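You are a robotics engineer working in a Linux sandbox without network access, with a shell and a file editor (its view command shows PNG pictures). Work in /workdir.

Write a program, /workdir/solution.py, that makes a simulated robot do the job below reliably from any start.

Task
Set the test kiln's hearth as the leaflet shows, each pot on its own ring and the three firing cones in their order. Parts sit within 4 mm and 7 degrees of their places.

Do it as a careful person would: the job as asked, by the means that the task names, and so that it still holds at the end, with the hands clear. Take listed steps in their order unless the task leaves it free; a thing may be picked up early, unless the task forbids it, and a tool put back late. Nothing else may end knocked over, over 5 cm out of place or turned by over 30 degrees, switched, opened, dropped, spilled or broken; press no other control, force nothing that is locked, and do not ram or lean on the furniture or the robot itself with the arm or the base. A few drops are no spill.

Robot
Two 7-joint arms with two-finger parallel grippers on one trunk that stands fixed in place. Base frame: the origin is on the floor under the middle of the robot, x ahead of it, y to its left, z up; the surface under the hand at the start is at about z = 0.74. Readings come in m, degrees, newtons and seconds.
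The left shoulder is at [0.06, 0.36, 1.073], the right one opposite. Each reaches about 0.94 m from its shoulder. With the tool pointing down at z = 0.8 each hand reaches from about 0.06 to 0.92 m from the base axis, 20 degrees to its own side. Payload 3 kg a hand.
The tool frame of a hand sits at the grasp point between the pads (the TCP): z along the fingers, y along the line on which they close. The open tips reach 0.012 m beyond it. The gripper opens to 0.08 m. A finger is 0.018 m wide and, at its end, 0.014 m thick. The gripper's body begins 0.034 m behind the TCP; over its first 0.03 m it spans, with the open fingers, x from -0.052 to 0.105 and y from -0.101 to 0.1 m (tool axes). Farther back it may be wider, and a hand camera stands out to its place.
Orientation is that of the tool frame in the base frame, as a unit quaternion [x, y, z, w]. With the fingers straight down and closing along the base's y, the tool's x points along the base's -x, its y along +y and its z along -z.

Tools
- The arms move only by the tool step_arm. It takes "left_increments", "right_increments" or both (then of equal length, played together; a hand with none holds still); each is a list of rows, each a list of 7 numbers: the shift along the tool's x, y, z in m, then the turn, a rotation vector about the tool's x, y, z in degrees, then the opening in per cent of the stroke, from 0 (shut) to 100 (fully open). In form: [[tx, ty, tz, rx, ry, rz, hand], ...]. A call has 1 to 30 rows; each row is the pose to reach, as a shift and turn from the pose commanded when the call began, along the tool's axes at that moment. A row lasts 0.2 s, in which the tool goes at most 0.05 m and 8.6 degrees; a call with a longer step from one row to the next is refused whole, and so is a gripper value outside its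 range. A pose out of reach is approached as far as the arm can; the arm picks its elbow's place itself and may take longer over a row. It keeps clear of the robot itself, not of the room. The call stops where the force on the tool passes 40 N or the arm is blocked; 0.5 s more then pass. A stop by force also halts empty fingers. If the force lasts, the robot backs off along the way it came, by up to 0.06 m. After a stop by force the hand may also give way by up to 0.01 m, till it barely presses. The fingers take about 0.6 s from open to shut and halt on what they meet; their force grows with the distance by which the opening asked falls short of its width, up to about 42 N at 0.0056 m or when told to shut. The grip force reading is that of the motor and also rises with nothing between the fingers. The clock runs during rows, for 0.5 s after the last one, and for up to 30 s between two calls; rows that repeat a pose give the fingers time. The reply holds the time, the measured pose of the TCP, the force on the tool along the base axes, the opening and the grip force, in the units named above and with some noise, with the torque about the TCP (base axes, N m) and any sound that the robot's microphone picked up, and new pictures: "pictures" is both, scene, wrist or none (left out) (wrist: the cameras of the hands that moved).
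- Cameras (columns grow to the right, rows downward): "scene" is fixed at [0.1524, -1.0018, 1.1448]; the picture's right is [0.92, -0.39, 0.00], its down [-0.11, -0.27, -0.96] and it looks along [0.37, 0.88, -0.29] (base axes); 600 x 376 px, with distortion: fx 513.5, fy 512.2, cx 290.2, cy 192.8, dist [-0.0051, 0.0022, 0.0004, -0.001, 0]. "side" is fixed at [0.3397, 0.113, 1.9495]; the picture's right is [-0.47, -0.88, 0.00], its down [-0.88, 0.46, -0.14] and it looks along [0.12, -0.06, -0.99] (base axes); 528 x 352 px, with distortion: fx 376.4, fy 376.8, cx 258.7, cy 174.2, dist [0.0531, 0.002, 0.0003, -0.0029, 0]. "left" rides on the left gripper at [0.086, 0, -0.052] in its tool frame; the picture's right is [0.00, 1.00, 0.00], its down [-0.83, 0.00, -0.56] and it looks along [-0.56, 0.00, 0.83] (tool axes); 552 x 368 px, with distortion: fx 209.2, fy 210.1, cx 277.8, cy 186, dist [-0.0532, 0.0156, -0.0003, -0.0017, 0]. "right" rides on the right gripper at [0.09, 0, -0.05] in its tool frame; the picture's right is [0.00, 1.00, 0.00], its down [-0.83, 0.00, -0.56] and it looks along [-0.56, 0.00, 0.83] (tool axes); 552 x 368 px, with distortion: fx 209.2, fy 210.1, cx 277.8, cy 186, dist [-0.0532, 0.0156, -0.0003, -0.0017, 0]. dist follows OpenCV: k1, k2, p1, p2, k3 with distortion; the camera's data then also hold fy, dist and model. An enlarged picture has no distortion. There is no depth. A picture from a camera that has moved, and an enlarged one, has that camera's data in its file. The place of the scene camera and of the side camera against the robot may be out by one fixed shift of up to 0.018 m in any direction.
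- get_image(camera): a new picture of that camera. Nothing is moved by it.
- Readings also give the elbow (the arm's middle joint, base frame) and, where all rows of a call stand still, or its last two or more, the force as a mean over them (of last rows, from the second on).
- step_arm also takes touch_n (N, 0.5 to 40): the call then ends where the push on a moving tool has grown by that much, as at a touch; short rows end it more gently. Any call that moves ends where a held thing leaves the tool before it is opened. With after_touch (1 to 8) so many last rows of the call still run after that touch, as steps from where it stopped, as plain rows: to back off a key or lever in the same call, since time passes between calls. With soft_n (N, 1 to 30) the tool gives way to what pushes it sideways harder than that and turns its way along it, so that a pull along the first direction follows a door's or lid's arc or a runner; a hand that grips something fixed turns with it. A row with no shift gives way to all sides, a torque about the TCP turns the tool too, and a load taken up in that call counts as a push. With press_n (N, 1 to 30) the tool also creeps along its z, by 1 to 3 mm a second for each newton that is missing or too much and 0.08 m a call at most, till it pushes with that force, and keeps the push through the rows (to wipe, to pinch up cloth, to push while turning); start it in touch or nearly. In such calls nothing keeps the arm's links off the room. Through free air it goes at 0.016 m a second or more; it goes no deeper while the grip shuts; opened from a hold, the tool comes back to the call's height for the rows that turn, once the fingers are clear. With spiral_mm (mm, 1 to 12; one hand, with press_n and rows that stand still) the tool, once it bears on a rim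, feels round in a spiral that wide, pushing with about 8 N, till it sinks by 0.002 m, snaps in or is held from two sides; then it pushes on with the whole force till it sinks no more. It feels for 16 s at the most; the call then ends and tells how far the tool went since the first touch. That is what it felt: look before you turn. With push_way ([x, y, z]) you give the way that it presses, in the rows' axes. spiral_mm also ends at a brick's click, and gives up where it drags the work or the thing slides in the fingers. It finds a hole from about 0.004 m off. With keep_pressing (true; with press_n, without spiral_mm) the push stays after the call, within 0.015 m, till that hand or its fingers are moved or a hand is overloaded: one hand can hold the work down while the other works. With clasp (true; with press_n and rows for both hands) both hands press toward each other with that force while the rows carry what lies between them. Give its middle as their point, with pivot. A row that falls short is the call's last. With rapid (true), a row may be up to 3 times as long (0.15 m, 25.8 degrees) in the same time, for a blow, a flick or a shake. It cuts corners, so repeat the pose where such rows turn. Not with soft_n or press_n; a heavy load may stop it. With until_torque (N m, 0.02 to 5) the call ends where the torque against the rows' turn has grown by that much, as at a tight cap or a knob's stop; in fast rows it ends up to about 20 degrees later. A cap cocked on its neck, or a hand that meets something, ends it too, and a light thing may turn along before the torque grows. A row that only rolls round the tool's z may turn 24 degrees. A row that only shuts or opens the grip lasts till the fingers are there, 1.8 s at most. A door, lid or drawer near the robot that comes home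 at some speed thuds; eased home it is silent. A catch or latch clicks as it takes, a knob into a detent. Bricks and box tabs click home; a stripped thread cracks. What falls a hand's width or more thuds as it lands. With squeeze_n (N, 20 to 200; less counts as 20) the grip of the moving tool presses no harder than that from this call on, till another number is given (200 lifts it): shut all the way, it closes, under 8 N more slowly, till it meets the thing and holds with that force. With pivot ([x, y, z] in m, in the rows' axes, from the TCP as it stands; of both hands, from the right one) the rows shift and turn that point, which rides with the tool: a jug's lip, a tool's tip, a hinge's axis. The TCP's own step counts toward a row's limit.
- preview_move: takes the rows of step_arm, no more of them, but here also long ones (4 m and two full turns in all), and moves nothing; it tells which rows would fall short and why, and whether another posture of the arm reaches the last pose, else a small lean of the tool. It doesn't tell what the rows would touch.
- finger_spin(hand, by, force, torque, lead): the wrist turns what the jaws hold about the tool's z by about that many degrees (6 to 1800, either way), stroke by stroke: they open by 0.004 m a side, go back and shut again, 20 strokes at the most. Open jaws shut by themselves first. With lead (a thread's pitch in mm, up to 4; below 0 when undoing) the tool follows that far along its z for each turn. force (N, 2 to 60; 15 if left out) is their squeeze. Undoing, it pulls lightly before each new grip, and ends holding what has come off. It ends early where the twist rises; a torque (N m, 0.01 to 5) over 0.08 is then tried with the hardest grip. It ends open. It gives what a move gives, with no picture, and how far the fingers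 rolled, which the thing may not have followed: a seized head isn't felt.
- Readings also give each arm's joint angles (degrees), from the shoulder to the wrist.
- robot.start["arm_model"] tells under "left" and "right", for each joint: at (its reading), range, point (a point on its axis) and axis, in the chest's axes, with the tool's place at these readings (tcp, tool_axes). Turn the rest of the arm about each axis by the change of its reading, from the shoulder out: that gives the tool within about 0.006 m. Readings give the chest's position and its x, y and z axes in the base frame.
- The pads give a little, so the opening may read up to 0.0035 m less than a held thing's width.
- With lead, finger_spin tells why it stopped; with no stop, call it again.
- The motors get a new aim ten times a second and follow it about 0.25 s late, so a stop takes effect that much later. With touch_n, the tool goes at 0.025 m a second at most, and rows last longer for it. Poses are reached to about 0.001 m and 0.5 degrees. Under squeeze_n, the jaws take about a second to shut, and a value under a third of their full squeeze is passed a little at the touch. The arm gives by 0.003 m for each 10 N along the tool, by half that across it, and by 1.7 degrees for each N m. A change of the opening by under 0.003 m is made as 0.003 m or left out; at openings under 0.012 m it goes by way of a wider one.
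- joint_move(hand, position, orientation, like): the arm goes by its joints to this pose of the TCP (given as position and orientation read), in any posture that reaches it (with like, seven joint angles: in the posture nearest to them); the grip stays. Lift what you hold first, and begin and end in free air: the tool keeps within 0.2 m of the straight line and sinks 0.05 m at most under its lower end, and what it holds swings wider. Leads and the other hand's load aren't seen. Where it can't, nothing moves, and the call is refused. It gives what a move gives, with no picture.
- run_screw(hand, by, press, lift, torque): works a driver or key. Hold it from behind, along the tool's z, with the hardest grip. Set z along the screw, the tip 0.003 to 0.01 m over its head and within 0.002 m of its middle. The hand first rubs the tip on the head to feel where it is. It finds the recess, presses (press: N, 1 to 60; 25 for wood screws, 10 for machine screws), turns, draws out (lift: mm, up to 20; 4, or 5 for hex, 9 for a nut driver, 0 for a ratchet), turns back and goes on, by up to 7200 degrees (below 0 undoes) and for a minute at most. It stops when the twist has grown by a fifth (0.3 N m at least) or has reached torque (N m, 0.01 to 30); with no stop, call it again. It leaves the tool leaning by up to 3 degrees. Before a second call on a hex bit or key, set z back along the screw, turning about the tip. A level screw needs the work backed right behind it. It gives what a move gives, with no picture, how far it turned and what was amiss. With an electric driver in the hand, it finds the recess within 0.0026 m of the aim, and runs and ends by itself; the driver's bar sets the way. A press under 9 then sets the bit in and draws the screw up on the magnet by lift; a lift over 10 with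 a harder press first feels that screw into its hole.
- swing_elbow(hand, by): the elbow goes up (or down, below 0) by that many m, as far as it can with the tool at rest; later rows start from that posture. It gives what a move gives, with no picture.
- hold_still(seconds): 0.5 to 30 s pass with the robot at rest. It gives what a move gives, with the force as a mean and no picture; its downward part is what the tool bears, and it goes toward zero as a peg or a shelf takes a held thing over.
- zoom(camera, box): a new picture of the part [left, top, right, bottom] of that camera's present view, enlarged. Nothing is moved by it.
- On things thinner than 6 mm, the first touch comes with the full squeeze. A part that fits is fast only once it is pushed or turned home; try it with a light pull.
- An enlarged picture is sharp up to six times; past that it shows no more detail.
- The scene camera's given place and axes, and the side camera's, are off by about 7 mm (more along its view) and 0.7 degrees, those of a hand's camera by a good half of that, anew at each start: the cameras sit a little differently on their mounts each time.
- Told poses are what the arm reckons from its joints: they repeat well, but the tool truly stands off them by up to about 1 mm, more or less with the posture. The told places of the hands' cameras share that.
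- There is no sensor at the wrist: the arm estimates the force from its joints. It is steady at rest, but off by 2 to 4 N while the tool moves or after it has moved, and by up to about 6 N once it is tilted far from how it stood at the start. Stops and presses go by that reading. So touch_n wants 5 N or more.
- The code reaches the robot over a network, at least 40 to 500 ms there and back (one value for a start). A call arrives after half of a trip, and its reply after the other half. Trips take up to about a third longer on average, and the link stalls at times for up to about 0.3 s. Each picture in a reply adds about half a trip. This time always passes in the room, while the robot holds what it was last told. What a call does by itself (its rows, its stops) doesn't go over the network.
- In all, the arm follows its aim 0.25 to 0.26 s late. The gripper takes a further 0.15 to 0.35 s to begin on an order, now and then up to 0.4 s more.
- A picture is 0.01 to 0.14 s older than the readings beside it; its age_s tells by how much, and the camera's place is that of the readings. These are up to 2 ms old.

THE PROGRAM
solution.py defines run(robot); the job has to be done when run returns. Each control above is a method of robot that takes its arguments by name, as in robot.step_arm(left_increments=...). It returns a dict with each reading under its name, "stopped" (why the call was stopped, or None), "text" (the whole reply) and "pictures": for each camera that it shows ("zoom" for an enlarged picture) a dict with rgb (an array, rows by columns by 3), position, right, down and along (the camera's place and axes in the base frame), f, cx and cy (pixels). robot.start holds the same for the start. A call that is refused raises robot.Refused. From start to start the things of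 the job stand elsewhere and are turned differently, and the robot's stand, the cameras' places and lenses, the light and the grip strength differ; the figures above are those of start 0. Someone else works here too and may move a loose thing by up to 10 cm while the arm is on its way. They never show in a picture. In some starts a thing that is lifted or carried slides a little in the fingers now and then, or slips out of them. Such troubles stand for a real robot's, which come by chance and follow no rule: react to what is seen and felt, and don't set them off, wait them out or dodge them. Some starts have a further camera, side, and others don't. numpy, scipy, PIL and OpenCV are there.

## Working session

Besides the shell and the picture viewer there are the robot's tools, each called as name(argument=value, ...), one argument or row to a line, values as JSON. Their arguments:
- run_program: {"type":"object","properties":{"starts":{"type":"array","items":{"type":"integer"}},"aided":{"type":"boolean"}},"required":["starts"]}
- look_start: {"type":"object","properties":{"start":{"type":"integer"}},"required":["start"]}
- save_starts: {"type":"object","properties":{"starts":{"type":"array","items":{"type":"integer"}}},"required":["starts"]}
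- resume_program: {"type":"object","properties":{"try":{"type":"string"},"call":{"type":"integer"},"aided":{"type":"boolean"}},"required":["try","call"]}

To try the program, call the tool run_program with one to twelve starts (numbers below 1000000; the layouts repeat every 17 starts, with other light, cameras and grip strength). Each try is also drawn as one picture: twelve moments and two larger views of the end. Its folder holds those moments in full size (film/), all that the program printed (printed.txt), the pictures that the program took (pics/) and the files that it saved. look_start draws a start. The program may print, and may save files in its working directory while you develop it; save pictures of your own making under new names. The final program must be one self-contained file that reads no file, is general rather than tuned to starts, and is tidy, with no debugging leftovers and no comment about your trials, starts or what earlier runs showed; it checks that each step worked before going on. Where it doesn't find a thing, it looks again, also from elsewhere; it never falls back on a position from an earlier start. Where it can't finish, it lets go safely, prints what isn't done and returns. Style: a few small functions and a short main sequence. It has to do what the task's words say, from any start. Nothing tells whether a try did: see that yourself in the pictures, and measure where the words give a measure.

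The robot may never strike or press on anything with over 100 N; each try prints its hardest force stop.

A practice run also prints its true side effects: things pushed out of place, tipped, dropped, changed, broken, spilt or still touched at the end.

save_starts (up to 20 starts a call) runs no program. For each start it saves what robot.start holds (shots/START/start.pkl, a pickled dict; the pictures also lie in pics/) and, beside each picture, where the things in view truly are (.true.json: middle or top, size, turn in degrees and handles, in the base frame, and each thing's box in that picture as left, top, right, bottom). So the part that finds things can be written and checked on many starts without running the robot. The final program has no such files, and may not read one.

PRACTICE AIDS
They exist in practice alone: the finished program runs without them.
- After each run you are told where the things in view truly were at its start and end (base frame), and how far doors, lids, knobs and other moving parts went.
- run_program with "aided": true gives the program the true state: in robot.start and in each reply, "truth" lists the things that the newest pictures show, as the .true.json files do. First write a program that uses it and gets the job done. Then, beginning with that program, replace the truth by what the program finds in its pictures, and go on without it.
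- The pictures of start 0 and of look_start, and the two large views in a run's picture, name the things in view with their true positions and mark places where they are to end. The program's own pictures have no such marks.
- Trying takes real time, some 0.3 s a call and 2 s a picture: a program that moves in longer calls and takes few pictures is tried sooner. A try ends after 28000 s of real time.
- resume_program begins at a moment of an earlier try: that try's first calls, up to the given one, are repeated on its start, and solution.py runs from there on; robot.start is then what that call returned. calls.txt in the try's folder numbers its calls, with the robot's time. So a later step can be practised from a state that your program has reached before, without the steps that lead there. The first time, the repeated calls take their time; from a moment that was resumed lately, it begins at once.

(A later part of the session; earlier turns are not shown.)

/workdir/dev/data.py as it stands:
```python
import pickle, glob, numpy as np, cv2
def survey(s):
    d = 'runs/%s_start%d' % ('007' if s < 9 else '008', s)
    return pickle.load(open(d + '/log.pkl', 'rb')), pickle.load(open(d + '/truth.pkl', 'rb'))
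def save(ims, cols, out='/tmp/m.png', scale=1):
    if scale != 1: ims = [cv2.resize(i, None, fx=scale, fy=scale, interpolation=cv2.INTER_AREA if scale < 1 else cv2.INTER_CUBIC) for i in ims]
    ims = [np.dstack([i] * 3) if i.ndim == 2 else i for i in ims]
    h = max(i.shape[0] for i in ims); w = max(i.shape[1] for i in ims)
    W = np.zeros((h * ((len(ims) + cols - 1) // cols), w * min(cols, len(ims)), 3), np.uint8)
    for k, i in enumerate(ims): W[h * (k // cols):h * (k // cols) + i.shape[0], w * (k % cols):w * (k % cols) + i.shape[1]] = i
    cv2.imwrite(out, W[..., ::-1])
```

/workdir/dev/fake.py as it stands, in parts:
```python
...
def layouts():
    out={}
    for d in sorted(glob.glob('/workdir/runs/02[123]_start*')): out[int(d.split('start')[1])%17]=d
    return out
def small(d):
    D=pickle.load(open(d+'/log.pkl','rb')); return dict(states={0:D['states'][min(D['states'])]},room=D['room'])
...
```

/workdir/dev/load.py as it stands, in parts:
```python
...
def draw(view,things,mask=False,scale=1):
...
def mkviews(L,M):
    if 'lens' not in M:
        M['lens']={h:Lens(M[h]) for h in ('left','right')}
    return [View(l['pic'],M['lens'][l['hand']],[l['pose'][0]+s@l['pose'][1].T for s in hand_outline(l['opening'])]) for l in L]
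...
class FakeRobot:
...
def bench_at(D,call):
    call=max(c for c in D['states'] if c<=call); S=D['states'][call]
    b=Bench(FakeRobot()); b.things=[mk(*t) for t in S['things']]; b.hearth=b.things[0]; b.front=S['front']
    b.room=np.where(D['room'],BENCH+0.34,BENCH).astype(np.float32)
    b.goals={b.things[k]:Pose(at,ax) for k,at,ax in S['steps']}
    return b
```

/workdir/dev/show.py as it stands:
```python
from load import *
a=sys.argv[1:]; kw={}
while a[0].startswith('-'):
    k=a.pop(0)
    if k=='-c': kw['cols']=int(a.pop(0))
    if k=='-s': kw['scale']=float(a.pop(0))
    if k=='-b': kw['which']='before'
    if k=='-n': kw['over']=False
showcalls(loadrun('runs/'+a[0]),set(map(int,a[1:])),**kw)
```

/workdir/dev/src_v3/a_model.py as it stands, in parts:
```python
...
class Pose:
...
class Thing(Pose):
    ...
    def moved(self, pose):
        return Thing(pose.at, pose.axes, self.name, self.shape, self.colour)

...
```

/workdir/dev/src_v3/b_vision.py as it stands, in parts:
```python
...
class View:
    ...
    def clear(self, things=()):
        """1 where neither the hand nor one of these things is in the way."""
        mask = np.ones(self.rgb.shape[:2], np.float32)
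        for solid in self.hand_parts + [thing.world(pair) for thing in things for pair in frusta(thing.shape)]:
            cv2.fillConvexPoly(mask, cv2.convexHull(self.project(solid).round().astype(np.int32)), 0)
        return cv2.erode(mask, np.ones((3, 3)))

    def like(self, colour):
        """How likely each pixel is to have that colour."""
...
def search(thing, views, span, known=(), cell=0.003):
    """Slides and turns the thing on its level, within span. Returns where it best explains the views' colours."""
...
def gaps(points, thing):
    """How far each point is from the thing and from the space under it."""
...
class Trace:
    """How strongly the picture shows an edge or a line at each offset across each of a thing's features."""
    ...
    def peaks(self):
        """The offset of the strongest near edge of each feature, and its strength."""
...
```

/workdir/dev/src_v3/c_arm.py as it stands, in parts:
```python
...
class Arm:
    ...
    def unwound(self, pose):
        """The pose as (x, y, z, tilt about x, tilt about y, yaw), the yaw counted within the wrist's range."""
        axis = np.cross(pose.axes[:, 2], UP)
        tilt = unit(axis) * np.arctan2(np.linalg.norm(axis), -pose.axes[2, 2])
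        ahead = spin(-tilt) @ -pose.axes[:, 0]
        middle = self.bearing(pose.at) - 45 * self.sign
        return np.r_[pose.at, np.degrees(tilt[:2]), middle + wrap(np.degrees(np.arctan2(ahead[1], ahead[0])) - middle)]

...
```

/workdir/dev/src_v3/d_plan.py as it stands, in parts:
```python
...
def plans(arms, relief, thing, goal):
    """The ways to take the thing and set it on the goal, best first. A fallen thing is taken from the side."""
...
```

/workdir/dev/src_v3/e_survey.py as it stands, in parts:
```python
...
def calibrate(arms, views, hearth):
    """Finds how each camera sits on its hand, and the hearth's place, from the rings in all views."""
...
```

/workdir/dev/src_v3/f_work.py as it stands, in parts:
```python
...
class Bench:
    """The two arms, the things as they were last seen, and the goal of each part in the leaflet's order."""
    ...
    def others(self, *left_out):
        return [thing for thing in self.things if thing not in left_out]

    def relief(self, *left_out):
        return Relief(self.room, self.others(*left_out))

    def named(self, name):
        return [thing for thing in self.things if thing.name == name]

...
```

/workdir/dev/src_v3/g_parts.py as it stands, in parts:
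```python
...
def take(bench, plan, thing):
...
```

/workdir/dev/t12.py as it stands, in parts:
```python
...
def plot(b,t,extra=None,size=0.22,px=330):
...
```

```bash
cd /workdir && sed -n '/^187 /,$p' runs/024_start200/trace.txt | cut -c1-220; awk '$1>=186' runs/024_start200/joints.txt | cut -c1-170; tail -4 runs/024_start200/calls.txt; echo; sed -n '/^323 /,/^340 /p' runs/024_start113/trace.txt | cut -c1-220;  awk '$1>=322 && $1<=342' runs/024_start113/joints.txt | cut -c1-170; python3 - <<'E'
import pickle
S=pickle.load(open('/workdir/shots/0/start.pkl','rb'))
for k,v in S['arm_model']['right'].items(): print(k,v)
print(S['arm_model']['left']['range'], S['arm_model']['left']['axis'])
E
```

```text
187 free_spots green bottle
187   -> free_spots [ 0.548 -0.639  0.74 ] tilt 0
188 take right cost 3.9 tips 59 pick [ -7. -21. -18.] place 90.0
192   fit green bottle  share 0.99 moved [-1.5, -0.7, 0.0] tilt 90.0 dyaw 0.2 z 0.7587 ('err', [-1.8, -0.2, -0.3], 90, -1)
195   shut 0.0182 34.9 [-2.1, 0.1, -1.4]
198    OFF right [-6.3, 6.4, 13.7] 24.0 at [ 0.546 -0.637  0.831] stretch 0.414 [66.8, 98.6, -67.9, 133.5, 155.3, 29.4, -208.3]
203   settle 1 [0.6, 0.2, -0.2]
204    STOP stopped in row 9 (right hand): the force on the tool changed by as much as was asked; the  [0.4942, -0.6092, 0.7626] [-1.2, 1.4, -0.1] 0.0182
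206 look_for green bottle
218   -> look_for green bottle middle [ 0.528 -0.618  0.759] tilt 90 err [-0.1, 0.0, -0.3] tilt 90
220 end elbow y 0.383 hearth [ 0.6851705  -0.09919397  0.740016  ] cpu 69 real 508
186 right [0.4501, -0.4212, 1.0816] [-26, -28, 16, 145, 8, 63, -16] [-0.0028, -0.3051, 1.389] [0.1, 0.0, 0.0] 0.0802
189 right [0.4952, -0.6091, 0.9007] [-20, 6, -5, 148, 36, 5, -43] [0.1648, -0.4059, 1.3791] [-0.7, 0.1, -1.1] 0.0357
191 right [0.4953, -0.6091, 0.8136] [-48, 25, 28, 139, 71, -9, -79] [0.2209, -0.483, 1.329] [-0.6, -0.2, -0.8] 0.0357
193 right [0.494, -0.6094, 0.7972] [-62, 32, 41, 137, 71, -17, -85] [0.2129, -0.5299, 1.306] [-1.5, 0.2, -1.2] 0.0357
194 right [0.4939, -0.6096, 0.7625] [-66, 42, 45, 136, 61, -25, -81] [0.2161, -0.57, 1.2679] [-2.2, 0.1, -1.3] 0.0357
195 right [0.4938, -0.6097, 0.7624] [-66, 42, 45, 136, 61, -25, -81] [0.2161, -0.57, 1.2679] [-2.1, 0.1, -1.4] 0.0182
196 right [0.4944, -0.609, 0.8453] [-32, 16, 10, 142, 66, -1, -70] [0.2111, -0.435, 1.3529] [-1.5, 1.5, -0.8] 0.0182
197 right [0.5364, -0.6339, 0.845] [67, 99, -68, 135, 156, 32, -205] [0.251, -0.1069, 0.9929] [-4.0, 0.9, -4.2] 0.0182
198 right [0.5397, -0.6315, 0.8455] [67, 99, -68, 134, 155, 29, -208] [0.2519, -0.1071, 0.9951] [-3.8, 1.0, -4.5] 0.0182
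199 right [0.5403, -0.6309, 0.8456] [67, 99, -68, 133, 154, 29, -209] [0.2499, -0.1071, 0.9922] [-3.1, 0.8, -4.7] 0.0182
201 right [0.4966, -0.61, 0.8478] [34, 29, -54, 139, 94, 20, -90] [0.2589, -0.308, 1.3271] [-1.3, 0.1, -1.7] 0.0182
202 right [0.4937, -0.6095, 0.7808] [26, 40, -47, 134, 108, 25, -94] [0.3058, -0.305, 1.281] [-1.1, 0.9, -1.4] 0.0182
203 right [0.4944, -0.6095, 0.7702] [26, 41, -46, 134, 110, 26, -95] [0.3132, -0.3037, 1.2721] [-1.4, 1.3, -0.3] 0.0182
204 right [0.4942, -0.6092, 0.7626] [25, 43, -46, 133, 111, 26, -96] [0.3171, -0.303, 1.2661] [-1.2, 1.4, -0.1] 0.0182
205 right [0.4942, -0.6092, 0.7626] [25, 43, -46, 133, 111, 26, -96] [0.3171, -0.303, 1.2661] [-0.9, 1.5, -0.3] 0.03
206 right [0.4939, -0.6094, 0.8125] [28, 34, -49, 137, 99, 23, -88] [0.2829, -0.3111, 1.3062] [-1.2, 1.2, -1.5] 0.03
207 right [0.4948, -0.6097, 0.8161] [29, 33, -50, 137, 98, 23, -88] [0.2809, -0.311, 1.3089] [0.3, -0.5, -0.2] 0.03
208 right [0.4483, -0.42, 1.0805] [109, 49, -127, 143, 38, 76, -41] [0.056, -0.1441, 1.3181] [0.0, 0.7, -0.2] 0.03
210 right [0.543, -0.6215, 0.8932] [-19, 19, -10, 119, 4, 52, -3] [0.227, -0.4321, 1.344] [-0.3, -0.3, 1.7] 0.0798
212 right [0.5648, -0.6094, 0.8933] [-13, 19, -16, 121, 20, 45, 55] [0.2299, -0.4211, 1.3451] [-0.5, -0.4, -0.2] 0.0798
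214 right [0.547, -0.6472, 0.8934] [-25, 19, -4, 122, -12, 43, -66] [0.221, -0.4399, 1.3461] [0.0, -0.9, 0.3] 0.0798
215 right [0.5476, -0.6475, 0.8935] [-24, 19, -4, 122, -12, 43, -66] [0.22, -0.44, 1.346] [-1.2, -0.2, 0.5] 0.0798
217 right [0.5666, -0.6527, 0.8938] [-33, 18, 4, 124, -17, 32, -117] [0.2131, -0.452, 1.3469] [-1.4, -0.6, -0.2] 0.0798
219 right [0.4502, -0.4213, 1.0824] [-26, -28, 15, 144, 8, 64, -16] [-0.0019, -0.305, 1.3891] [-1.0, 0.0, 1.2] 0.0798
216 465.6 s step_arm
217 465.9 s get_image
218 475.5 s step_arm
219 477.0 s joint_move

323 free_spots white cup
323   -> free_spots [ 0.692 -0.632  0.748] tilt 26
324 take right cost 7.8 tips 24 pick [-22.   3. 121.] place -135.0
328   fit white cup  share 0.84 moved [-1.0, 0.0, 0.0] tilt 74.3 dyaw 1.6 z 0.7571 ('err', [-0.4, 0.2, 0.3], 76, '')
331   shut 0.0473 43.1 [-2.6, -1.3, -1.3]
334    OFF right [-0.8, -0.7, 7.2] 0.7 at [ 0.703 -0.632  0.787] stretch 0.590 [23.6, 61.9, -44.6, 98.4, -60.3, 31.8, -43.3]
335    OFF right [1.4, -1.6, 6.0] 0.4 at [ 0.703 -0.632  0.787] stretch 0.590 [23.1, 62.2, -44.3, 97.8, -60.3, 31.7, -43.8]
337   settle 4 [1.0, 1.6, 1.1]
338    STOP stopped in row 5 (right hand): the force on the tool passed its limit at 41 N (the reading [0.7043, -0.6312, 0.7857] [-3.1, -2.7, -2.0] 0.0469
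340 look_for white cup
322 right [0.4504, -0.4196, 1.0792] [-23, -28, 13, 145, 7, 63, -14] [-0.004, -0.3128, 1.3899] [-0.6, -0.1, -1.7] 0.0801
325 right [0.7401, -0.6458, 0.9005] [-16, 42, -3, 83, -25, 52, -125] [0.3221, -0.441, 1.25] [-0.9, -0.6, -1.7] 0.064
327 right [0.7395, -0.646, 0.8266] [-16, 50, -4, 82, -27, 47, -121] [0.3412, -0.446, 1.2151] [-2.5, -0.7, -1.8] 0.064
329 right [0.7363, -0.6473, 0.8108] [-16, 51, -4, 83, -27, 44, -122] [0.3429, -0.4501, 1.21] [-1.6, 0.5, -1.0] 0.064
330 right [0.7272, -0.6527, 0.7701] [-17, 54, -5, 83, -28, 41, -121] [0.349, -0.4539, 1.192] [-2.6, -1.3, -1.6] 0.064
331 right [0.7272, -0.6527, 0.7702] [-17, 54, -5, 83, -28, 41, -121] [0.349, -0.4539, 1.192] [-2.6, -1.3, -1.3] 0.0473
332 right [0.7275, -0.6522, 0.8017] [-17, 50, -4, 85, -28, 42, -122] [0.342, -0.4511, 1.2111] [-1.8, -0.2, 0.8] 0.0464
333 right [0.7035, -0.6319, 0.7972] [24, 61, -45, 99, -61, 31, -44] [0.3631, -0.291, 1.1731] [-4.6, -2.2, -3.4] 0.0464
334 right [0.7022, -0.6324, 0.7948] [24, 62, -45, 98, -60, 32, -43] [0.364, -0.2901, 1.17] [-7.2, -2.4, 12.7] 0.0464
335 right [0.7044, -0.6333, 0.7936] [23, 62, -44, 98, -60, 32, -44] [0.3649, -0.2929, 1.168] [-8.4, -3.9, 25.0] 0.0464
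336 right [0.7042, -0.6309, 0.7904] [23, 62, -44, 98, -61, 32, -43] [0.365, -0.2911, 1.1659] [-6.2, -2.6, 31.3] 0.0466
337 right [0.704, -0.6301, 0.7887] [23, 62, -44, 98, -60, 31, -43] [0.3649, -0.292, 1.166] [-3.8, -2.1, 35.0] 0.0466
338 right [0.7043, -0.6312, 0.7857] [23, 63, -44, 98, -60, 31, -42] [0.3659, -0.2922, 1.1649] [-3.1, -2.7, -2.0] 0.0469
339 right [0.7042, -0.6305, 0.7858] [23, 63, -44, 98, -60, 31, -43] [0.366, -0.2909, 1.1649] [-2.9, -2.3, -1.9] 0.0596
340 right [0.704, -0.6304, 0.8344] [25, 56, -46, 101, -61, 32, -46] [0.3529, -0.29, 1.2] [-3.5, -2.8, -1.7] 0.0596
341 right [0.4507, -0.4197, 1.0808] [32, -34, -37, 144, -22, 67, 10] [-0.0181, -0.4681, 1.371] [-1.3, -1.0, -0.4] 0.0596
342 right [0.451, -0.4196, 1.0807] [32, -34, -37, 144, -21, 67, 10] [-0.017, -0.4679, 1.3721] [-1.1, -1.0, -0.4] 0.0596
at [17.02, 7.1, 5.34, 108.39, -0.73, 64.51, 22.62]
range [[-164.0, 164.0], [-99.0, 99.0], [-164.0, 164.0], [6.0, 174.0], [-164.0, 164.0], [-33.0, 179.0], [-209.0, 119.0]]
point [[0.06, -0.36, 0.0], [0.06, -0.36, 0.0], [0.0974, -0.3486, 0.3136], [0.1731, -0.3174, 0.3034], [0.5262, -0.1713, 0.2128], [0.5262, -0.1713, 0.2128], [0.6075, -0.1374, 0.1059]]
axis [[0.0, 0.0, 1.0], [-0.2927, 0.9562, 0.0], [0.1182, 0.0362, 0.9923], [-0.3797, 0.925, 0.0115], [0.8334, 0.3475, -0.4299], [-0.3848, 0.923, 0.0], [0.0006, 0.0002, -1.0]]
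slides [False, False, False, False, False, False, False]
tcp [0.6075, -0.1374, 0.0059]
tool_axes [[-1.0, -0.0002, -0.0006], [-0.0002, 1.0, 0.0002], [0.0006, 0.0002, -1.0]]
[[-164.0, 164.0], [-99.0, 99.0], [-164.0, 164.0], [6.0, 174.0], [-164.0, 164.0], [-33.0, 179.0], [-209.0, 119.0]] [[0.0, 0.0, -1.0], [0.0781, 0.9969, 0.0], [-0.0706, 0.0055, -0.9975], [0.0796, 0.9968, -0.0001], [-0.822, 0.0657, 0.5657], [0.0801, 0.9968, 0.0006], [-0.0018, -0.0004, 1.0]]
```

```bash
cd /workdir/dev && cat > t13.py <<'E'
from t12 import *
for d in ['022_start108','024_start108']+[x.split('/')[-1] for x in sorted(glob.glob('/workdir/runs/0[12]*_start6'))[-1:]]:
    try: b=bench_at(small('/workdir/runs/'+d),0)
    except Exception as e: print(d,e); continue
    t=b.named('cone holder')[0]; print(d,t.at,t.yaw,b.hearth.at,b.hearth.yaw,b.named('rack')[0].at, 'gap',gaps(t.points,b.hearth).min())
    print([(round(p.cost,1),p.grip.width,p.grip.centre) for p in plans(b.arms,b.relief(t),t,t)[:4]])
    if d[:3]=='024': im=plot(b,t,size=0.3,px=600)
b=bench_at(small('/workdir/runs/024_start205'),0); 
D=pickle.load(open('/workdir/runs/024_start205/log.pkl','rb')); b=bench_at(D,400); t=b.named('jar')[0]
cv2.imwrite('/tmp/m.png',np.hstack([im,plot(b,t,size=0.3,px=600)]))
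print(t.at,t.axes[:,2],b.front,[(round(p.cost,1),p.grip.width) for p in plans(b.arms,b.relief(t),t,t)[:4]])
E
python3 t13.py
```

```text
022_start108 [0.6558 0.0703 0.74  ] -10.626378547362455 [0.785  0.0011 0.74  ] 0.09342888072366068 [ 0.6042 -0.0575  0.74  ] gap 0.0060849853654224295
[(np.float64(23.6), 0.0775, (-0.008, 0)), (np.float64(24.0), 0.0775, (-0.008, 0))]
024_start108 [0.6558 0.0701 0.74  ] -10.711497152589628 [0.785 0.001 0.74 ] 0.09543434168603314 [ 0.6042 -0.0576  0.74  ] gap 0.006029108777218642
[]
017_start6 [0.6563 0.0696 0.74  ] -10.677142711249651 [0.7854 0.0003 0.74  ] 0.030747676072203984 [ 0.6047 -0.0581  0.74  ] gap 0.006059721703858517
[(np.float64(22.0), 0.0775, (0, 0)), (np.float64(22.4), 0.0775, (0, 0))]
[ 0.4865 -0.5743  0.7592] [-0.9909  0.1114  0.0757] 0.33 []
```

View /tmp/m.png

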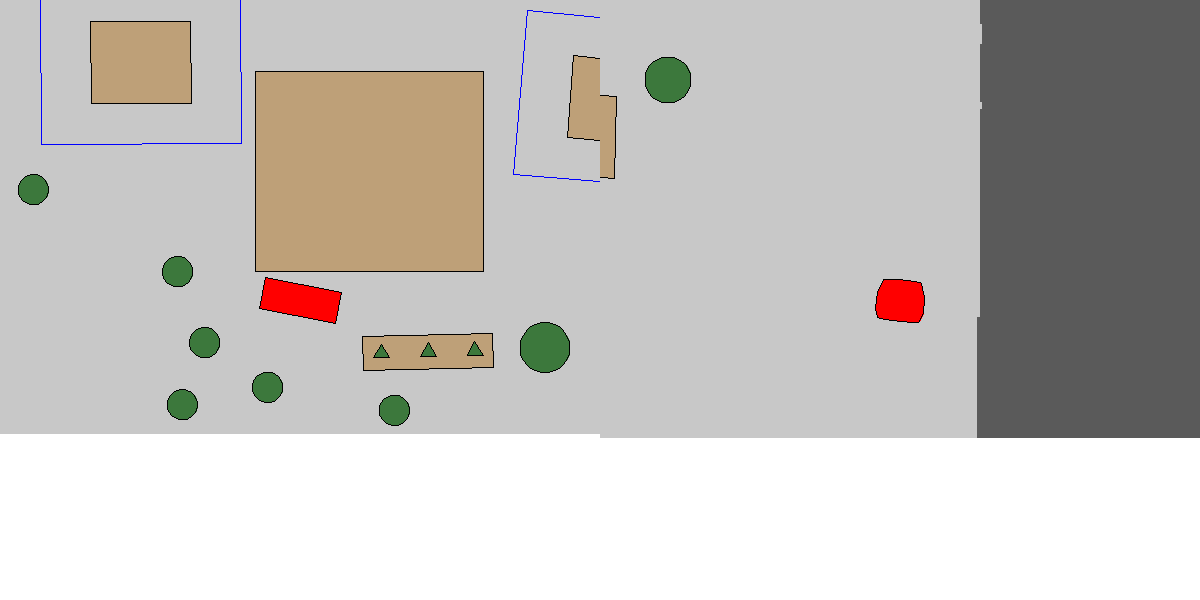

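```bash
cd /workdir/dev && cat > t13.py <<'E'
from t12 import *
b=bench_at(small('/workdir/runs/024_start108'),0); t=b.named('cone holder')[0]
near=sorted(b.others(t),key=lambda o:np.linalg.norm(o.at-t.at))[:10]
f=lambda *out:[(round(float(p.cost),1),p.arm.side,p.grip.width,p.grip.centre,np.round(p.arm.unwound(t@p.pick)[3:]).tolist()) for p in plans(b.arms,b.relief(t,*out),t,t)[:1]]
for o in near: print(o.name,np.round(o.at[:2],2),f(o))
print('all props',f(*[o for o in b.things if 'prop' in o.name]))
print('all cones',f(*[o for o in b.things if o.shape is CONE]))
print('props cones',f(*[o for o in b.things if o.shape is CONE or 'prop' in o.name]))
ims=[]
for k,d in sorted(layouts().items()):
    D=pickle.load(open(d+'/log.pkl','rb')); ls=[l for l in D['log'] if 'dist' in l['pic']]
    for h in ('left','right'):
        im=[l for l in ls if l['hand']==h][0]['pic']['rgb'][::-1,::-1]; im=cv2.resize(im,None,fx=0.5,fy=0.5,interpolation=cv2.INTER_AREA); cv2.putText(im,'L%d'%k,(4,14),0,0.5,(255,255,0),1); ims.append(im)
while len(ims)%6: ims.append(ims[0]*0)
cv2.imwrite('/tmp/m.png',np.vstack([np.hstack(ims[i:i+6]) for i in range(0,len(ims),6)])[...,::-1])
E
sed -i 's/02\[123\]_start/02[1-4]_start/' fake.py; python3 t13.py
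```

```text
tall prop [0.57 0.1 ] [(19.2, 'left', 0.0775, (0, 0), [2.0, 12.0, -11.0])]
yellow cone [ 0.6  -0.01] [(15.6, 'right', 0.0775, (0.008, 0), [0.0, -0.0, 169.0])]
tall prop [0.61 0.17] []
short prop [0.68 0.19] []
rack [ 0.6  -0.06] []
green cone [ 0.6  -0.06] []
short prop [ 0.55 -0.02] []
hearth [0.79 0.  ] [(11.3, 'left', 0.0315, (0, 0.022), [24.0, -4.0, -101.0])]
short prop [0.55 0.19] []
pink cone [ 0.61 -0.1 ] []
all props [(17.2, 'left', 0.0775, (0, 0), [2.0, 12.0, -11.0])]
all cones [(15.6, 'right', 0.0775, (0.008, 0), [0.0, -0.0, 169.0])]
props cones [(11.7, 'left', 0.0775, (-0.008, 0), [-1.0, -8.0, -11.0])]
```

View /tmp/m.png

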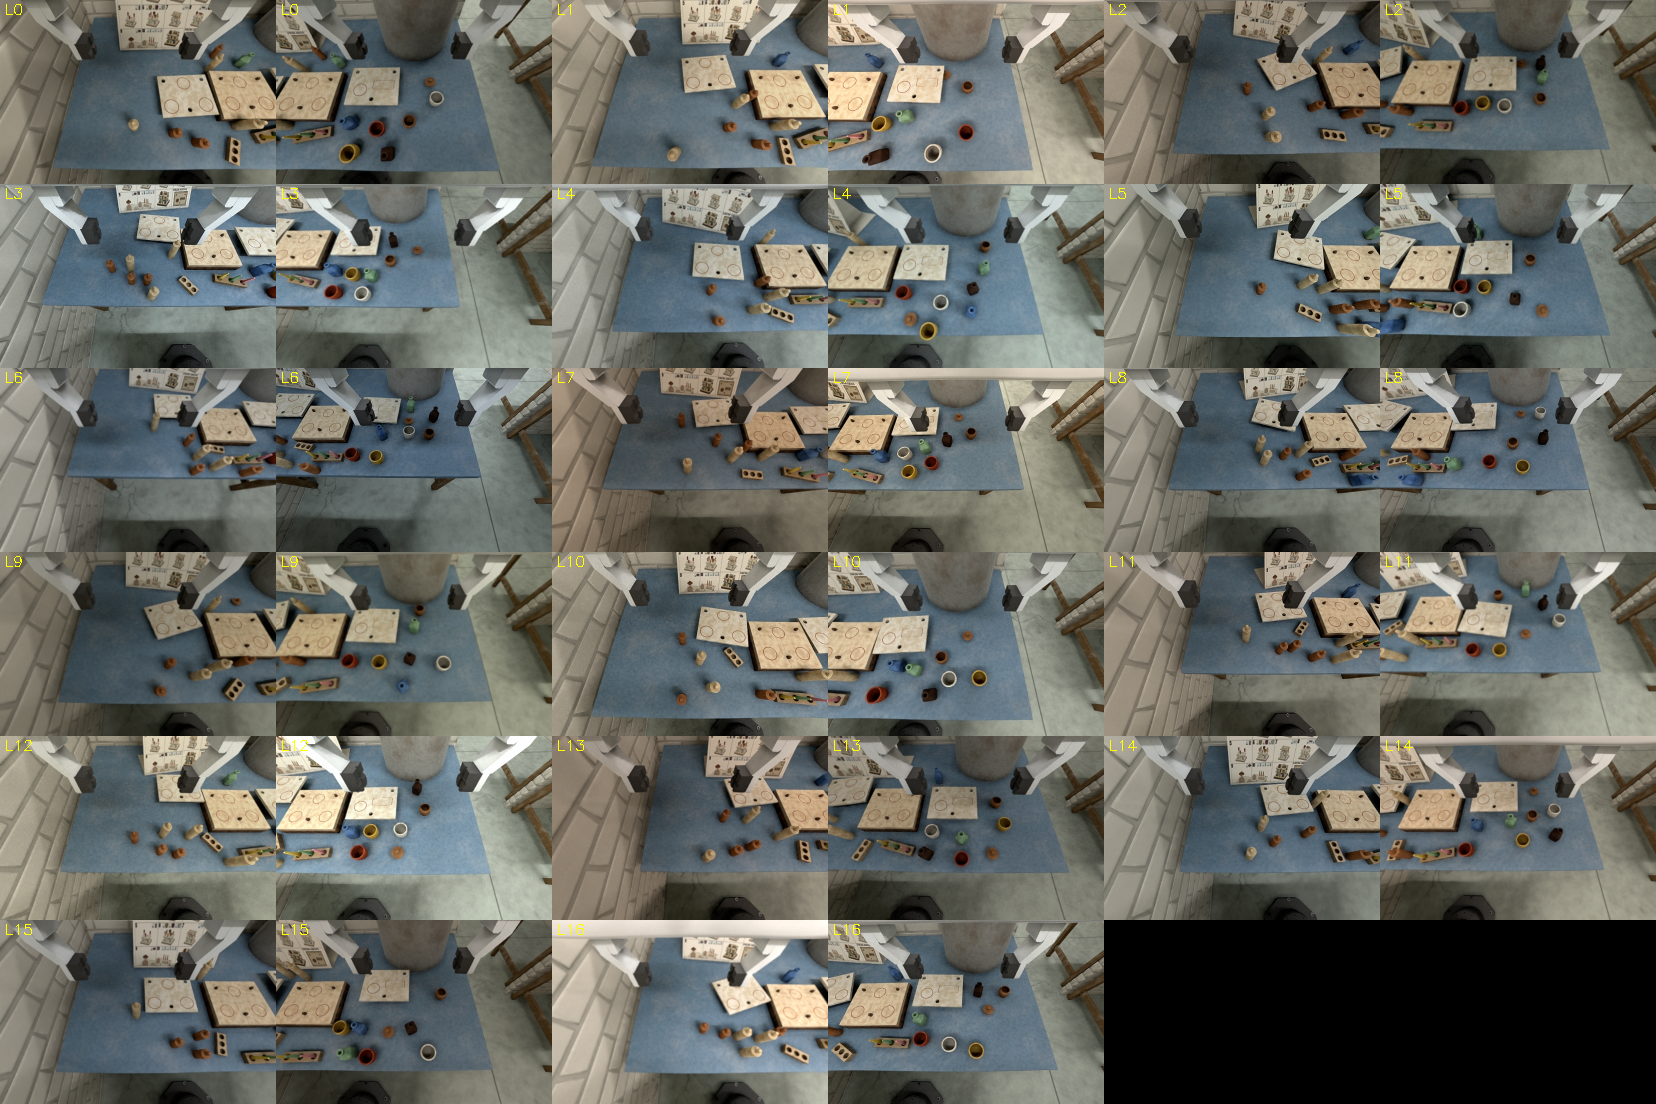

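```bash
cd /workdir && python3 - <<'E'
import pickle,glob,numpy as np
np.set_printoptions(suppress=True,precision=1,linewidth=170)
for d in sorted(glob.glob('runs/02[24]_start*')):
    D=pickle.load(open(d+'/log.pkl','rb')); print(d[5:], *[np.r_[m[:3]*1000,np.degrees(m[3:6])*10,m[6:]*1000] for h,m in D['mounts'].items()])
E
python3 dev/show.py -c 3 024_start204 124 256 275 385 451 374; cp /tmp/m.png /tmp/m1.png; python3 dev/show.py -c 3 024_start205 402 406 422; cp /tmp/m.png /tmp/m2.png;  python3 dev/show.py -c 3 024_start207 393 399 404; python3 -c "
import cv2,numpy as np
a=[cv2.imread(p) for p in ('/tmp/m1.png','/tmp/m2.png','/tmp/m.png')]; w=max(i.shape[1] for i in a)
cv2.imwrite('/tmp/m.png',np.vstack([np.pad(i,((0,0),(0,w-i.shape[1]),(0,0))) for i in a]))"
```

```text
022_start102 [ 1.1 -0.   2.8  0.2  2.6 -6.3  0.1  0.7 -1. ] [ 0.5 -0.4  2.5  0.4  2.4  1.6 -0.1 -0.7 -0.2]
022_start103 [-2.4  1.8  4.8 -1.9 -0.6 -5.   0.3 -0.1 -0.3] [ 1.1 -0.5 -4.4 -4.4  2.4 -2.9 -0.3  0.1 -0.1]
022_start104 [-3.5  2.5  3.5  1.9  3.3  2.5  0.1 -1.  -0.2] [-2.9 -1.3  4.6 -2.7  2.3  1.4 -0.1  1.  -0.3]
022_start105 [-1.8  0.8  7.3 -2.8 -3.7 -0.5  0.7  0.3 -0.6] [ 2.7 -1.7  1.3 -1.9 -0.7 -1.3 -0.7 -0.3  0.1]
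022_start106 [-1.2  0.1  2.8 -1.1  3.7 -0.1  0.6  1.1 -0.5] [ 0.2  3.1 -3.2  0.3  0.9  2.  -0.6 -1.1 -1.5]
022_start107 [ 3.9 -1.1  8.5 -3.1 -0.2 -2.9 -0.7  0.8 -1.5] [-0.2  0.4  0.7 -4.5 -1.1 -2.7  0.7 -0.8 -0.6]
022_start108 [ 1.5 -0.5  0.4 -2.3 -3.9 -5.1 -0.9 -0.3 -0.3] [ 1.7 -1.1  0.7 -2.4 -1.7 -4.3  0.9  0.3 -0.1]
022_start109 [-0.2  2.  -8.3 -0.6  2.7 -3.7  0.6 -0.3 -1.6] [-1.  -1.2  3.2 -1.7  2.4  0.1 -0.6  0.3 -0.4]
022_start110 [-2.1  0.1 -0.2 -0.  -1.6  4.  -0.8 -0.4 -0.9] [-2.9 -2.4  2.2 -1.4  2.1 -4.5  0.8  0.4 -0.6]
022_start111 [-1.6  0.7  2.8  0.3  2.6  0.8 -0.5  0.9 -1.3] [-4.8 -1.9 -3.5  0.5  2.5  2.9  0.5 -0.9 -0.2]
022_start112 [-1.2 -2.1 -7.8 -4.4 -1.5 -0.4 -0.4  0.1 -0.4] [-0.6  0.1 -2.  -3.8  0.3  2.1  0.4 -0.1 -0.8]
022_start113 [ 0.7 -0.9  3.5  0.  -2.  -4.6  0.4 -0.1 -0.7] [-0.3 -0.8 -1.7  3.5  1.7 -0.4 -0.4  0.1 -0.5]
024_start106 [-1.2 -0.2  2.9 -1.6  3.8  0.2  0.6  1.  -0.4] [ 0.5  2.9 -2.8  0.6  0.3  2.  -0.6 -1.  -1. ]
024_start108 [ 1.4 -0.4  0.1 -2.2 -3.9 -5.1 -1.  -0.3 -0.5] [ 1.6 -1.2  0.6 -2.7 -1.5 -4.3  1.   0.3 -0.4]
024_start113 [ 0.6 -1.3  3.7 -0.5 -2.  -4.5  0.4 -0.  -0.5] [-0.1 -0.8 -1.8  3.4  1.3 -0.7 -0.4  0.  -0.6]
024_start200 [ 0.4 -1.6  2.6 -1.3  3.1 -2.4 -0.4 -0.6 -0.7] [ 3.5  1.2  5.  -0.9  1.4 -2.9  0.4  0.6 -1.2]
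024_start201 [ 3.9 -0.4  2.2 -5.1  0.8  0.7 -0.3  0.6 -0.3] [-0.2  1.9 -4.4 -0.5  0.1  0.4  0.3 -0.6 -0.7]
024_start202 [-4.4  2.5  5.7 -1.6 -0.7  2.7  0.6 -0.8 -0.3] [ 0.1 -4.7  1.3 -4.2 -1.7  2.9 -0.6  0.8 -0.7]
024_start203 [ 0.5  4.5 -5.6 -7.7  0.8 -1.5 -0.2 -0.9 -0.3] [-3.1 -1.7 -3.3 -4.3  1.6  2.4  0.2  0.9 -0.7]
024_start204 [ 0.6  1.7  3.2  0.5  2.  -1.5 -0.1 -1.9 -0.4] [-4.5  3.4  3.4 -0.4  2.6  1.4  0.1  1.9 -0.3]
024_start205 [ 0.5 -3.1  0.2 -3.4  1.4  2.3 -0.3  0.9 -0.7] [-3.7  3.8  3.7 -4.  -0.8 -0.4  0.3 -0.9 -0.2]
024_start206 [-5.6  4.9  4.9 -4.2 -1.8  1.3  1.  -0.2 -0.9] [ 1.5 -0.5 -2.1  1.  -1.2  1.9 -1.   0.2 -1.9]
024_start207 [ 3.7  2.3  1.4  1.3  1.  -2.2  0.7 -0.8  0. ] [ 0.4  3.   2.2 -1.8 -0.3 -0.7 -0.7  0.8 -1.3]
024_start208 [ 0.7 -5.4 -9.   0.4  0.7  1.7  0.3 -0.4 -0.1] [-0.5  0.4 -0.9  0.5 -0.4  0.8 -0.3  0.4 -0.3]
```

View /tmp/m.png

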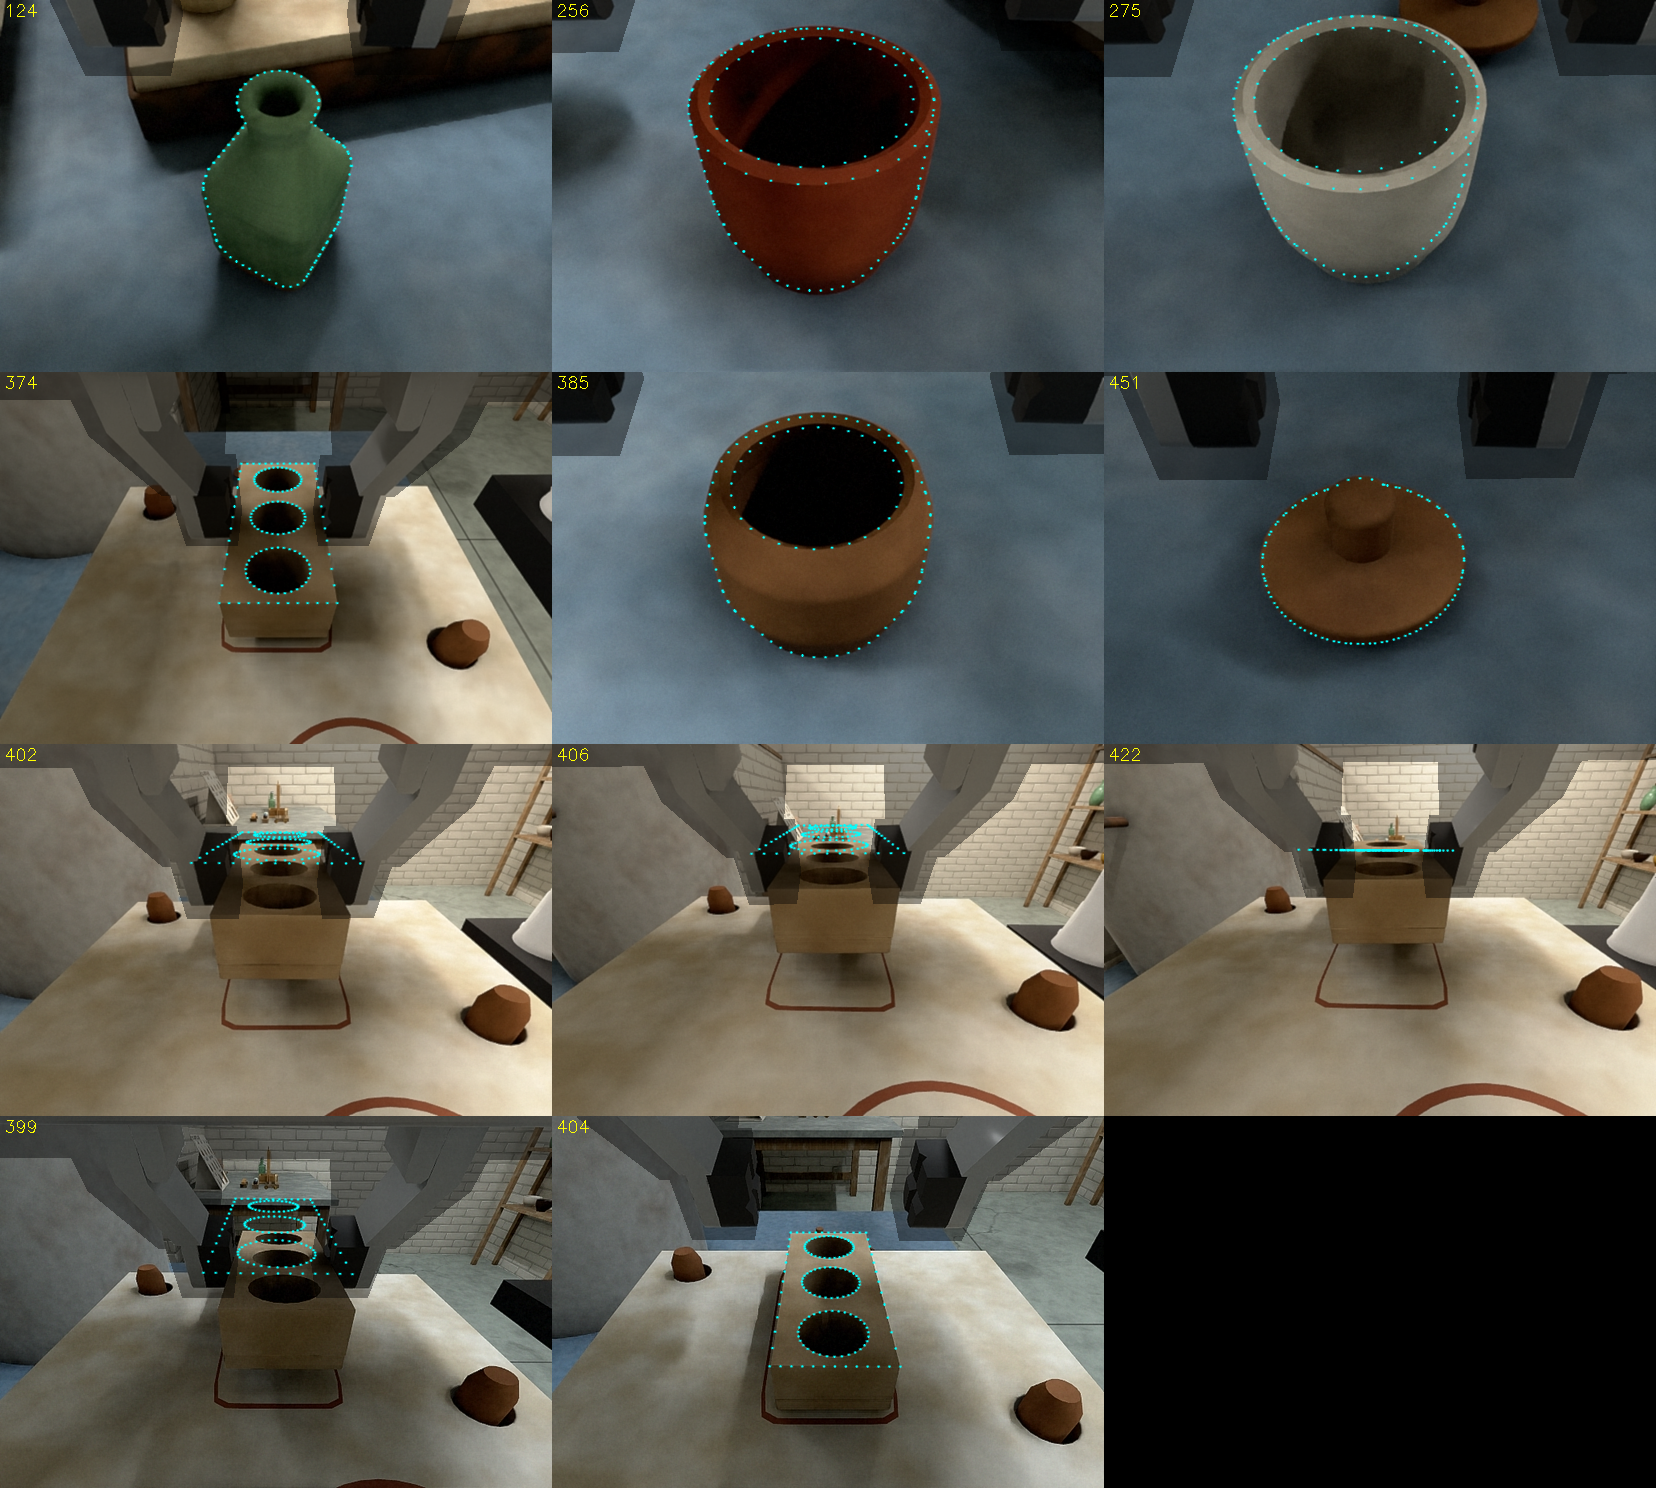

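```bash
cd /workdir && python3 - <<'E'
import glob,re,collections
S=collections.defaultdict(list)
for d in sorted(glob.glob('runs/02[124]_start*')):
    first=False; take=''
    for l in open(d+'/trace.txt'):
        if ' take ' in l: first=True; take=l.strip()
        m=re.search(r'fit (.*?) held share ([\d.]+) moved \[(.*?)\] tilt ([\d.]+)',l)
        if m and first and 'shelf' not in l:
            first=False; mv=[float(x) for x in m.group(3).split(',')]
            S[m.group(1).split()[-1]].append(mv[2])
            if 'holder' in l or max(map(abs,mv))>3: print(d[5:],m.group(1),m.group(2),mv,m.group(4),'|',take[take.index('take'):][:80])
for k,v in S.items(): print(k,len(v),sum(abs(x)>3 for x in v))
E
```

```text
021_start12 cone holder 0.98 [-0.3, 2.1, -1.0] 0.3 | take right cost 6.9 tips 9 pick [ 10. -13.  38.] place 90.0
021_start15 cone holder 1.00 [1.0, 1.2, -0.8] 0.3 | take left cost 9.2 tips 9 pick [ -2.  -8. -15.] place -90.0
021_start4 cone holder 1.00 [-0.4, 0.6, -0.4] 0.2 | take right cost 2.2 tips 5 pick [ 0. -0. 68.] place 90.0
021_start9 cone holder 0.99 [-0.6, -0.4, -3.9] 0.5 | take right cost 0.3 tips 5 pick [  0.  -0. 129.] place 90.0
022_start102 cone holder 0.99 [0.6, -0.6, -0.7] 0.2 | take left cost 0.3 tips 5 pick [  0.  -0. -25.] place -90.0
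022_start103 cone holder 1.00 [0.0, -0.6, 0.2] 0.4 | take right cost 3.9 tips 5 pick [ -2. -24. 175.] place 90.0
022_start104 cone holder 1.00 [-0.5, 0.2, 0.2] 0.2 | take right cost 1.2 tips 5 pick [ 0. -0. 82.] place 90.0
022_start105 cone holder 1.00 [-1.6, 0.0, -0.1] 0.2 | take left cost 1.5 tips 5 pick [   0.   -0. -142.] place -90.0
022_start107 cone holder 1.00 [1.7, -1.0, -0.3] 0.2 | take left cost 0.4 tips 5 pick [   0.   -0. -116.] place -90.0
022_start109 cone holder 0.99 [-0.8, -0.6, -2.8] 0.5 | take left cost 1.5 tips 5 pick [  0.  -0. -97.] place -90.0
022_start110 cone holder 0.99 [1.6, -0.1, -0.1] 0.4 | take left cost 10.0 tips 9 pick [  0.  -0. -76.] place -90.0
022_start110 cone holder 1.00 [1.3, 0.7, -0.2] 0.7 | take left cost 1.7 tips 5 pick [-10. -12. -40.] place -90.0
022_start110 pink cone 1.00 [-1.2, -0.6, -3.4] 0.6 | take right cost 3.2 tips 27 pick [  4.   7. 150.] place 30.0
022_start111 cone holder 0.94 [0.4, 0.4, -0.4] 0.6 | take right cost 0.3 tips 5 pick [  0.  -0. 129.] place 90.0
022_start112 cone holder 1.00 [0.8, -1.8, -1.8] 4.1 | take left cost 6.5 tips 9 pick [   0.   -0. -146.] place 90.0
022_start112 cone holder 1.00 [1.0, 0.0, -0.1] 0.3 | take left cost 0.2 tips 5 pick [   0.   -0. -105.] place -90.0
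022_start113 cone holder 1.00 [0.2, -0.2, -0.4] 0.3 | take right cost 13.2 tips 9 pick [ -8.  -9. 139.] place 90.0
024_start106 cone holder 0.98 [0.5, -0.1, -0.1] 0.7 | take right cost 1.9 tips 5 pick [ 7. -3. 68.] place 90.0
024_start113 cone holder 1.00 [0.5, -0.0, -0.5] 0.6 | take right cost 16.1 tips 9 pick [ -8.  -9. 141.] place 90.0
024_start113 cone holder 1.00 [0.1, 0.1, -0.4] 0.5 | take right cost 0.3 tips 5 pick [ 0. -0. 26.] place 90.0
024_start201 cone holder 0.96 [-0.3, 1.3, -0.1] 0.2 | take right cost 0.5 tips 5 pick [ 0. -0.  4.] place 90.0
024_start202 cone holder 1.00 [-0.9, -0.7, -0.8] 0.2 | take left cost 7.2 tips 9 pick [ -2.  -8. -15.] place -90.0
024_start203 cone holder 0.98 [-0.7, 0.7, -0.3] 0.3 | take right cost 1.2 tips 5 pick [ 0. -0. 60.] place 90.0
024_start204 red cup 0.92 [0.9, -1.8, 3.2] 0.5 | take right cost 1.0 tips 28 pick [ 7. -4. 60.] place 135.0
024_start204 cone holder 1.00 [0.0, 1.3, -9.1] 1.1 | take left cost 0.3 tips 5 pick [  0.  -0. -25.] place -90.0
024_start205 cone holder 0.68 [0.7, 4.9, 8.3] 4.6 | take left cost 3.5 tips 5 pick [ -2. -16.  -5.] place -90.0
024_start205 cone holder 1.00 [0.9, 0.0, -0.3] 0.1 | take left cost 0.3 tips 5 pick [  0.   0. -87.] place -90.0
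024_start206 blue bottle 0.85 [-3.6, 2.5, 0.5] 5.4 | take right cost 2.1 tips 62 pick [14. -8. 60.] place 135.0
024_start206 cone holder 0.98 [0.3, 0.9, -0.5] 0.4 | take right cost 1.2 tips 5 pick [ 0. -0. 83.] place 90.0
024_start207 cone holder 0.61 [0.5, -2.3, 6.3] 1.4 | take left cost 1.8 tips 5 pick [ 10. -13.  39.] place -90.0
024_start208 cone holder 0.99 [-0.7, 0.4, -3.6] 0.4 | take right cost 2.2 tips 5 pick [ 0. -0. 67.] place 90.0
jar 28 0
prop 170 0
bottle 83 0
cup 76 1
holder 28 5
lid 32 0
cone 77 1
```

```bash
cd /workdir/dev && cat > t14.py <<'E'
# calibration check: per-view residuals, and the error of later fits against the truth
from load import *
import load
def calib(d,verbose=True):
    D=pickle.load(open('/workdir/runs/'+d+'/log.pkl','rb')); L=[l for l in D['log'] if l['call']<47][:18]
    b=Bench(FakeRobot()); old=D['mounts']; M={a.side:a.lens.mount for a in b.arms}; M['lens']={a.side:a.lens for a in b.arms}
    V=mkviews(L,M); V=[v for v in V if 'dist' in v.picture]+[v for v in V if 'dist' not in v.picture]
    for h in ('left','right'): [v for v in V if v.lens is M['lens'][h]][0].like('bench')
    h=b.hearth; h.set(Pose(*D['hearth'])+np.array([0.002,0.001,0]))
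    if verbose:
        for v in V:
            s=h.moved(h); a=fit(s,[v],(20,20,14,0,0,3)); c=fit(s,[v],(2,2,2,1,1,1)); print('L' if v.lens is M['lens']['left'] else 'R','dist' in v.picture,round(a,2),round(c,2),np.round((s.at-h.at)*1000,1),round(s.yaw-h.yaw,1))
    calibrate(b.arms,V,h)
    if verbose:
        for v in V:
            t=Trace(h,v,v.clear(),0.002); o,s=t.peaks(); print('L' if v.lens is M['lens']['left'] else 'R',len(o),'rms mm %.2f'%(1000*np.sqrt(np.median(o[s>0.25]**2))) if len(o) else '')
    return D,M,h,V
if __name__=='__main__':
    D,M,h,V=calib(sys.argv[1])
    for k in ('left','right'): m=M[k]; print(k,np.round(np.r_[m[:3]*1000,np.degrees(m[3:6])*10,m[6:]*1000],1))
    print(h.at)
    ims=[np.ascontiguousarray(draw(v,[h])) for v in V if 'dist' not in v.picture]; ims=[cv2.resize(i,(552,368)) for i in ims]+[np.zeros((368,552,3),np.uint8)]*2
    cv2.imwrite('/tmp/m.png',np.vstack([np.hstack(ims[i:i+3]) for i in range(0,12,3)])[...,::-1])
E
python3 t14.py 024_start204
```

```text
L True 1.0 1.0 [-5.9 -1.8  3.1] -0.0
L True 1.0 1.0 [-5.8 -1.2  2.9] -0.2
L True 1.0 1.0 [-4.7 -1.4  2.1] -0.1
L True 1.0 1.0 [-4.5 -0.8  2.1] -0.0
R True 1.0 1.0 [-6.9  1.5 -1.3] -0.1
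R True 0.99 0.99 [-6.7  0.4 -0.8] -0.5
R True 1.0 1.0 [-7.1 -1.1  1.3] -0.1
R True 1.0 1.0 [-6.7 -1.2  2.1] -0.2
L False 1.0 1.0 [-2.2 -2.1  2.3] -0.1
L False 1.0 1.0 [-3.9 -0.8  3.2] -0.0
L False 1.0 1.0 [-5.6  1.2  1.3] -0.1
L False 1.0 1.0 [-3.1  3.6  2.5] -0.1
L False 1.0 1.0 [0.6 3.3 2.3] -0.1
R False 1.0 1.0 [-2.2  3.7  2.5] -0.1
R False 1.0 1.0 [-6.3  0.2  2.8] -0.0
R False 1.0 1.0 [-9.6 -2.6  0.8] -0.1
R False 1.0 1.0 [-4.8 -8.   2.5] -0.1
R False 1.0 1.0 [ 2.1 -7.6  0.7] -0.1
L 96 rms mm 0.26
L 72 rms mm 0.21
L 96 rms mm 0.24
L 96 rms mm 0.16
R 96 rms mm 0.46
R 73 rms mm 0.24
R 96 rms mm 0.60
R 96 rms mm 0.46
L 96 rms mm 0.24
L 96 rms mm 0.13
L 96 rms mm 0.10
L 96 rms mm 0.12
L 96 rms mm 0.16
R 96 rms mm 0.30
R 96 rms mm 0.26
R 96 rms mm 0.90
R 96 rms mm 0.24
R 96 rms mm 0.15
left [ 0.6  1.7  3.2  0.5  2.  -1.5 -0.1 -1.9 -0.4]
right [-4.5  3.4  3.4 -0.4  2.6  1.4  0.1  1.9 -0.3]
[0.5846 0.     0.74  ]
```

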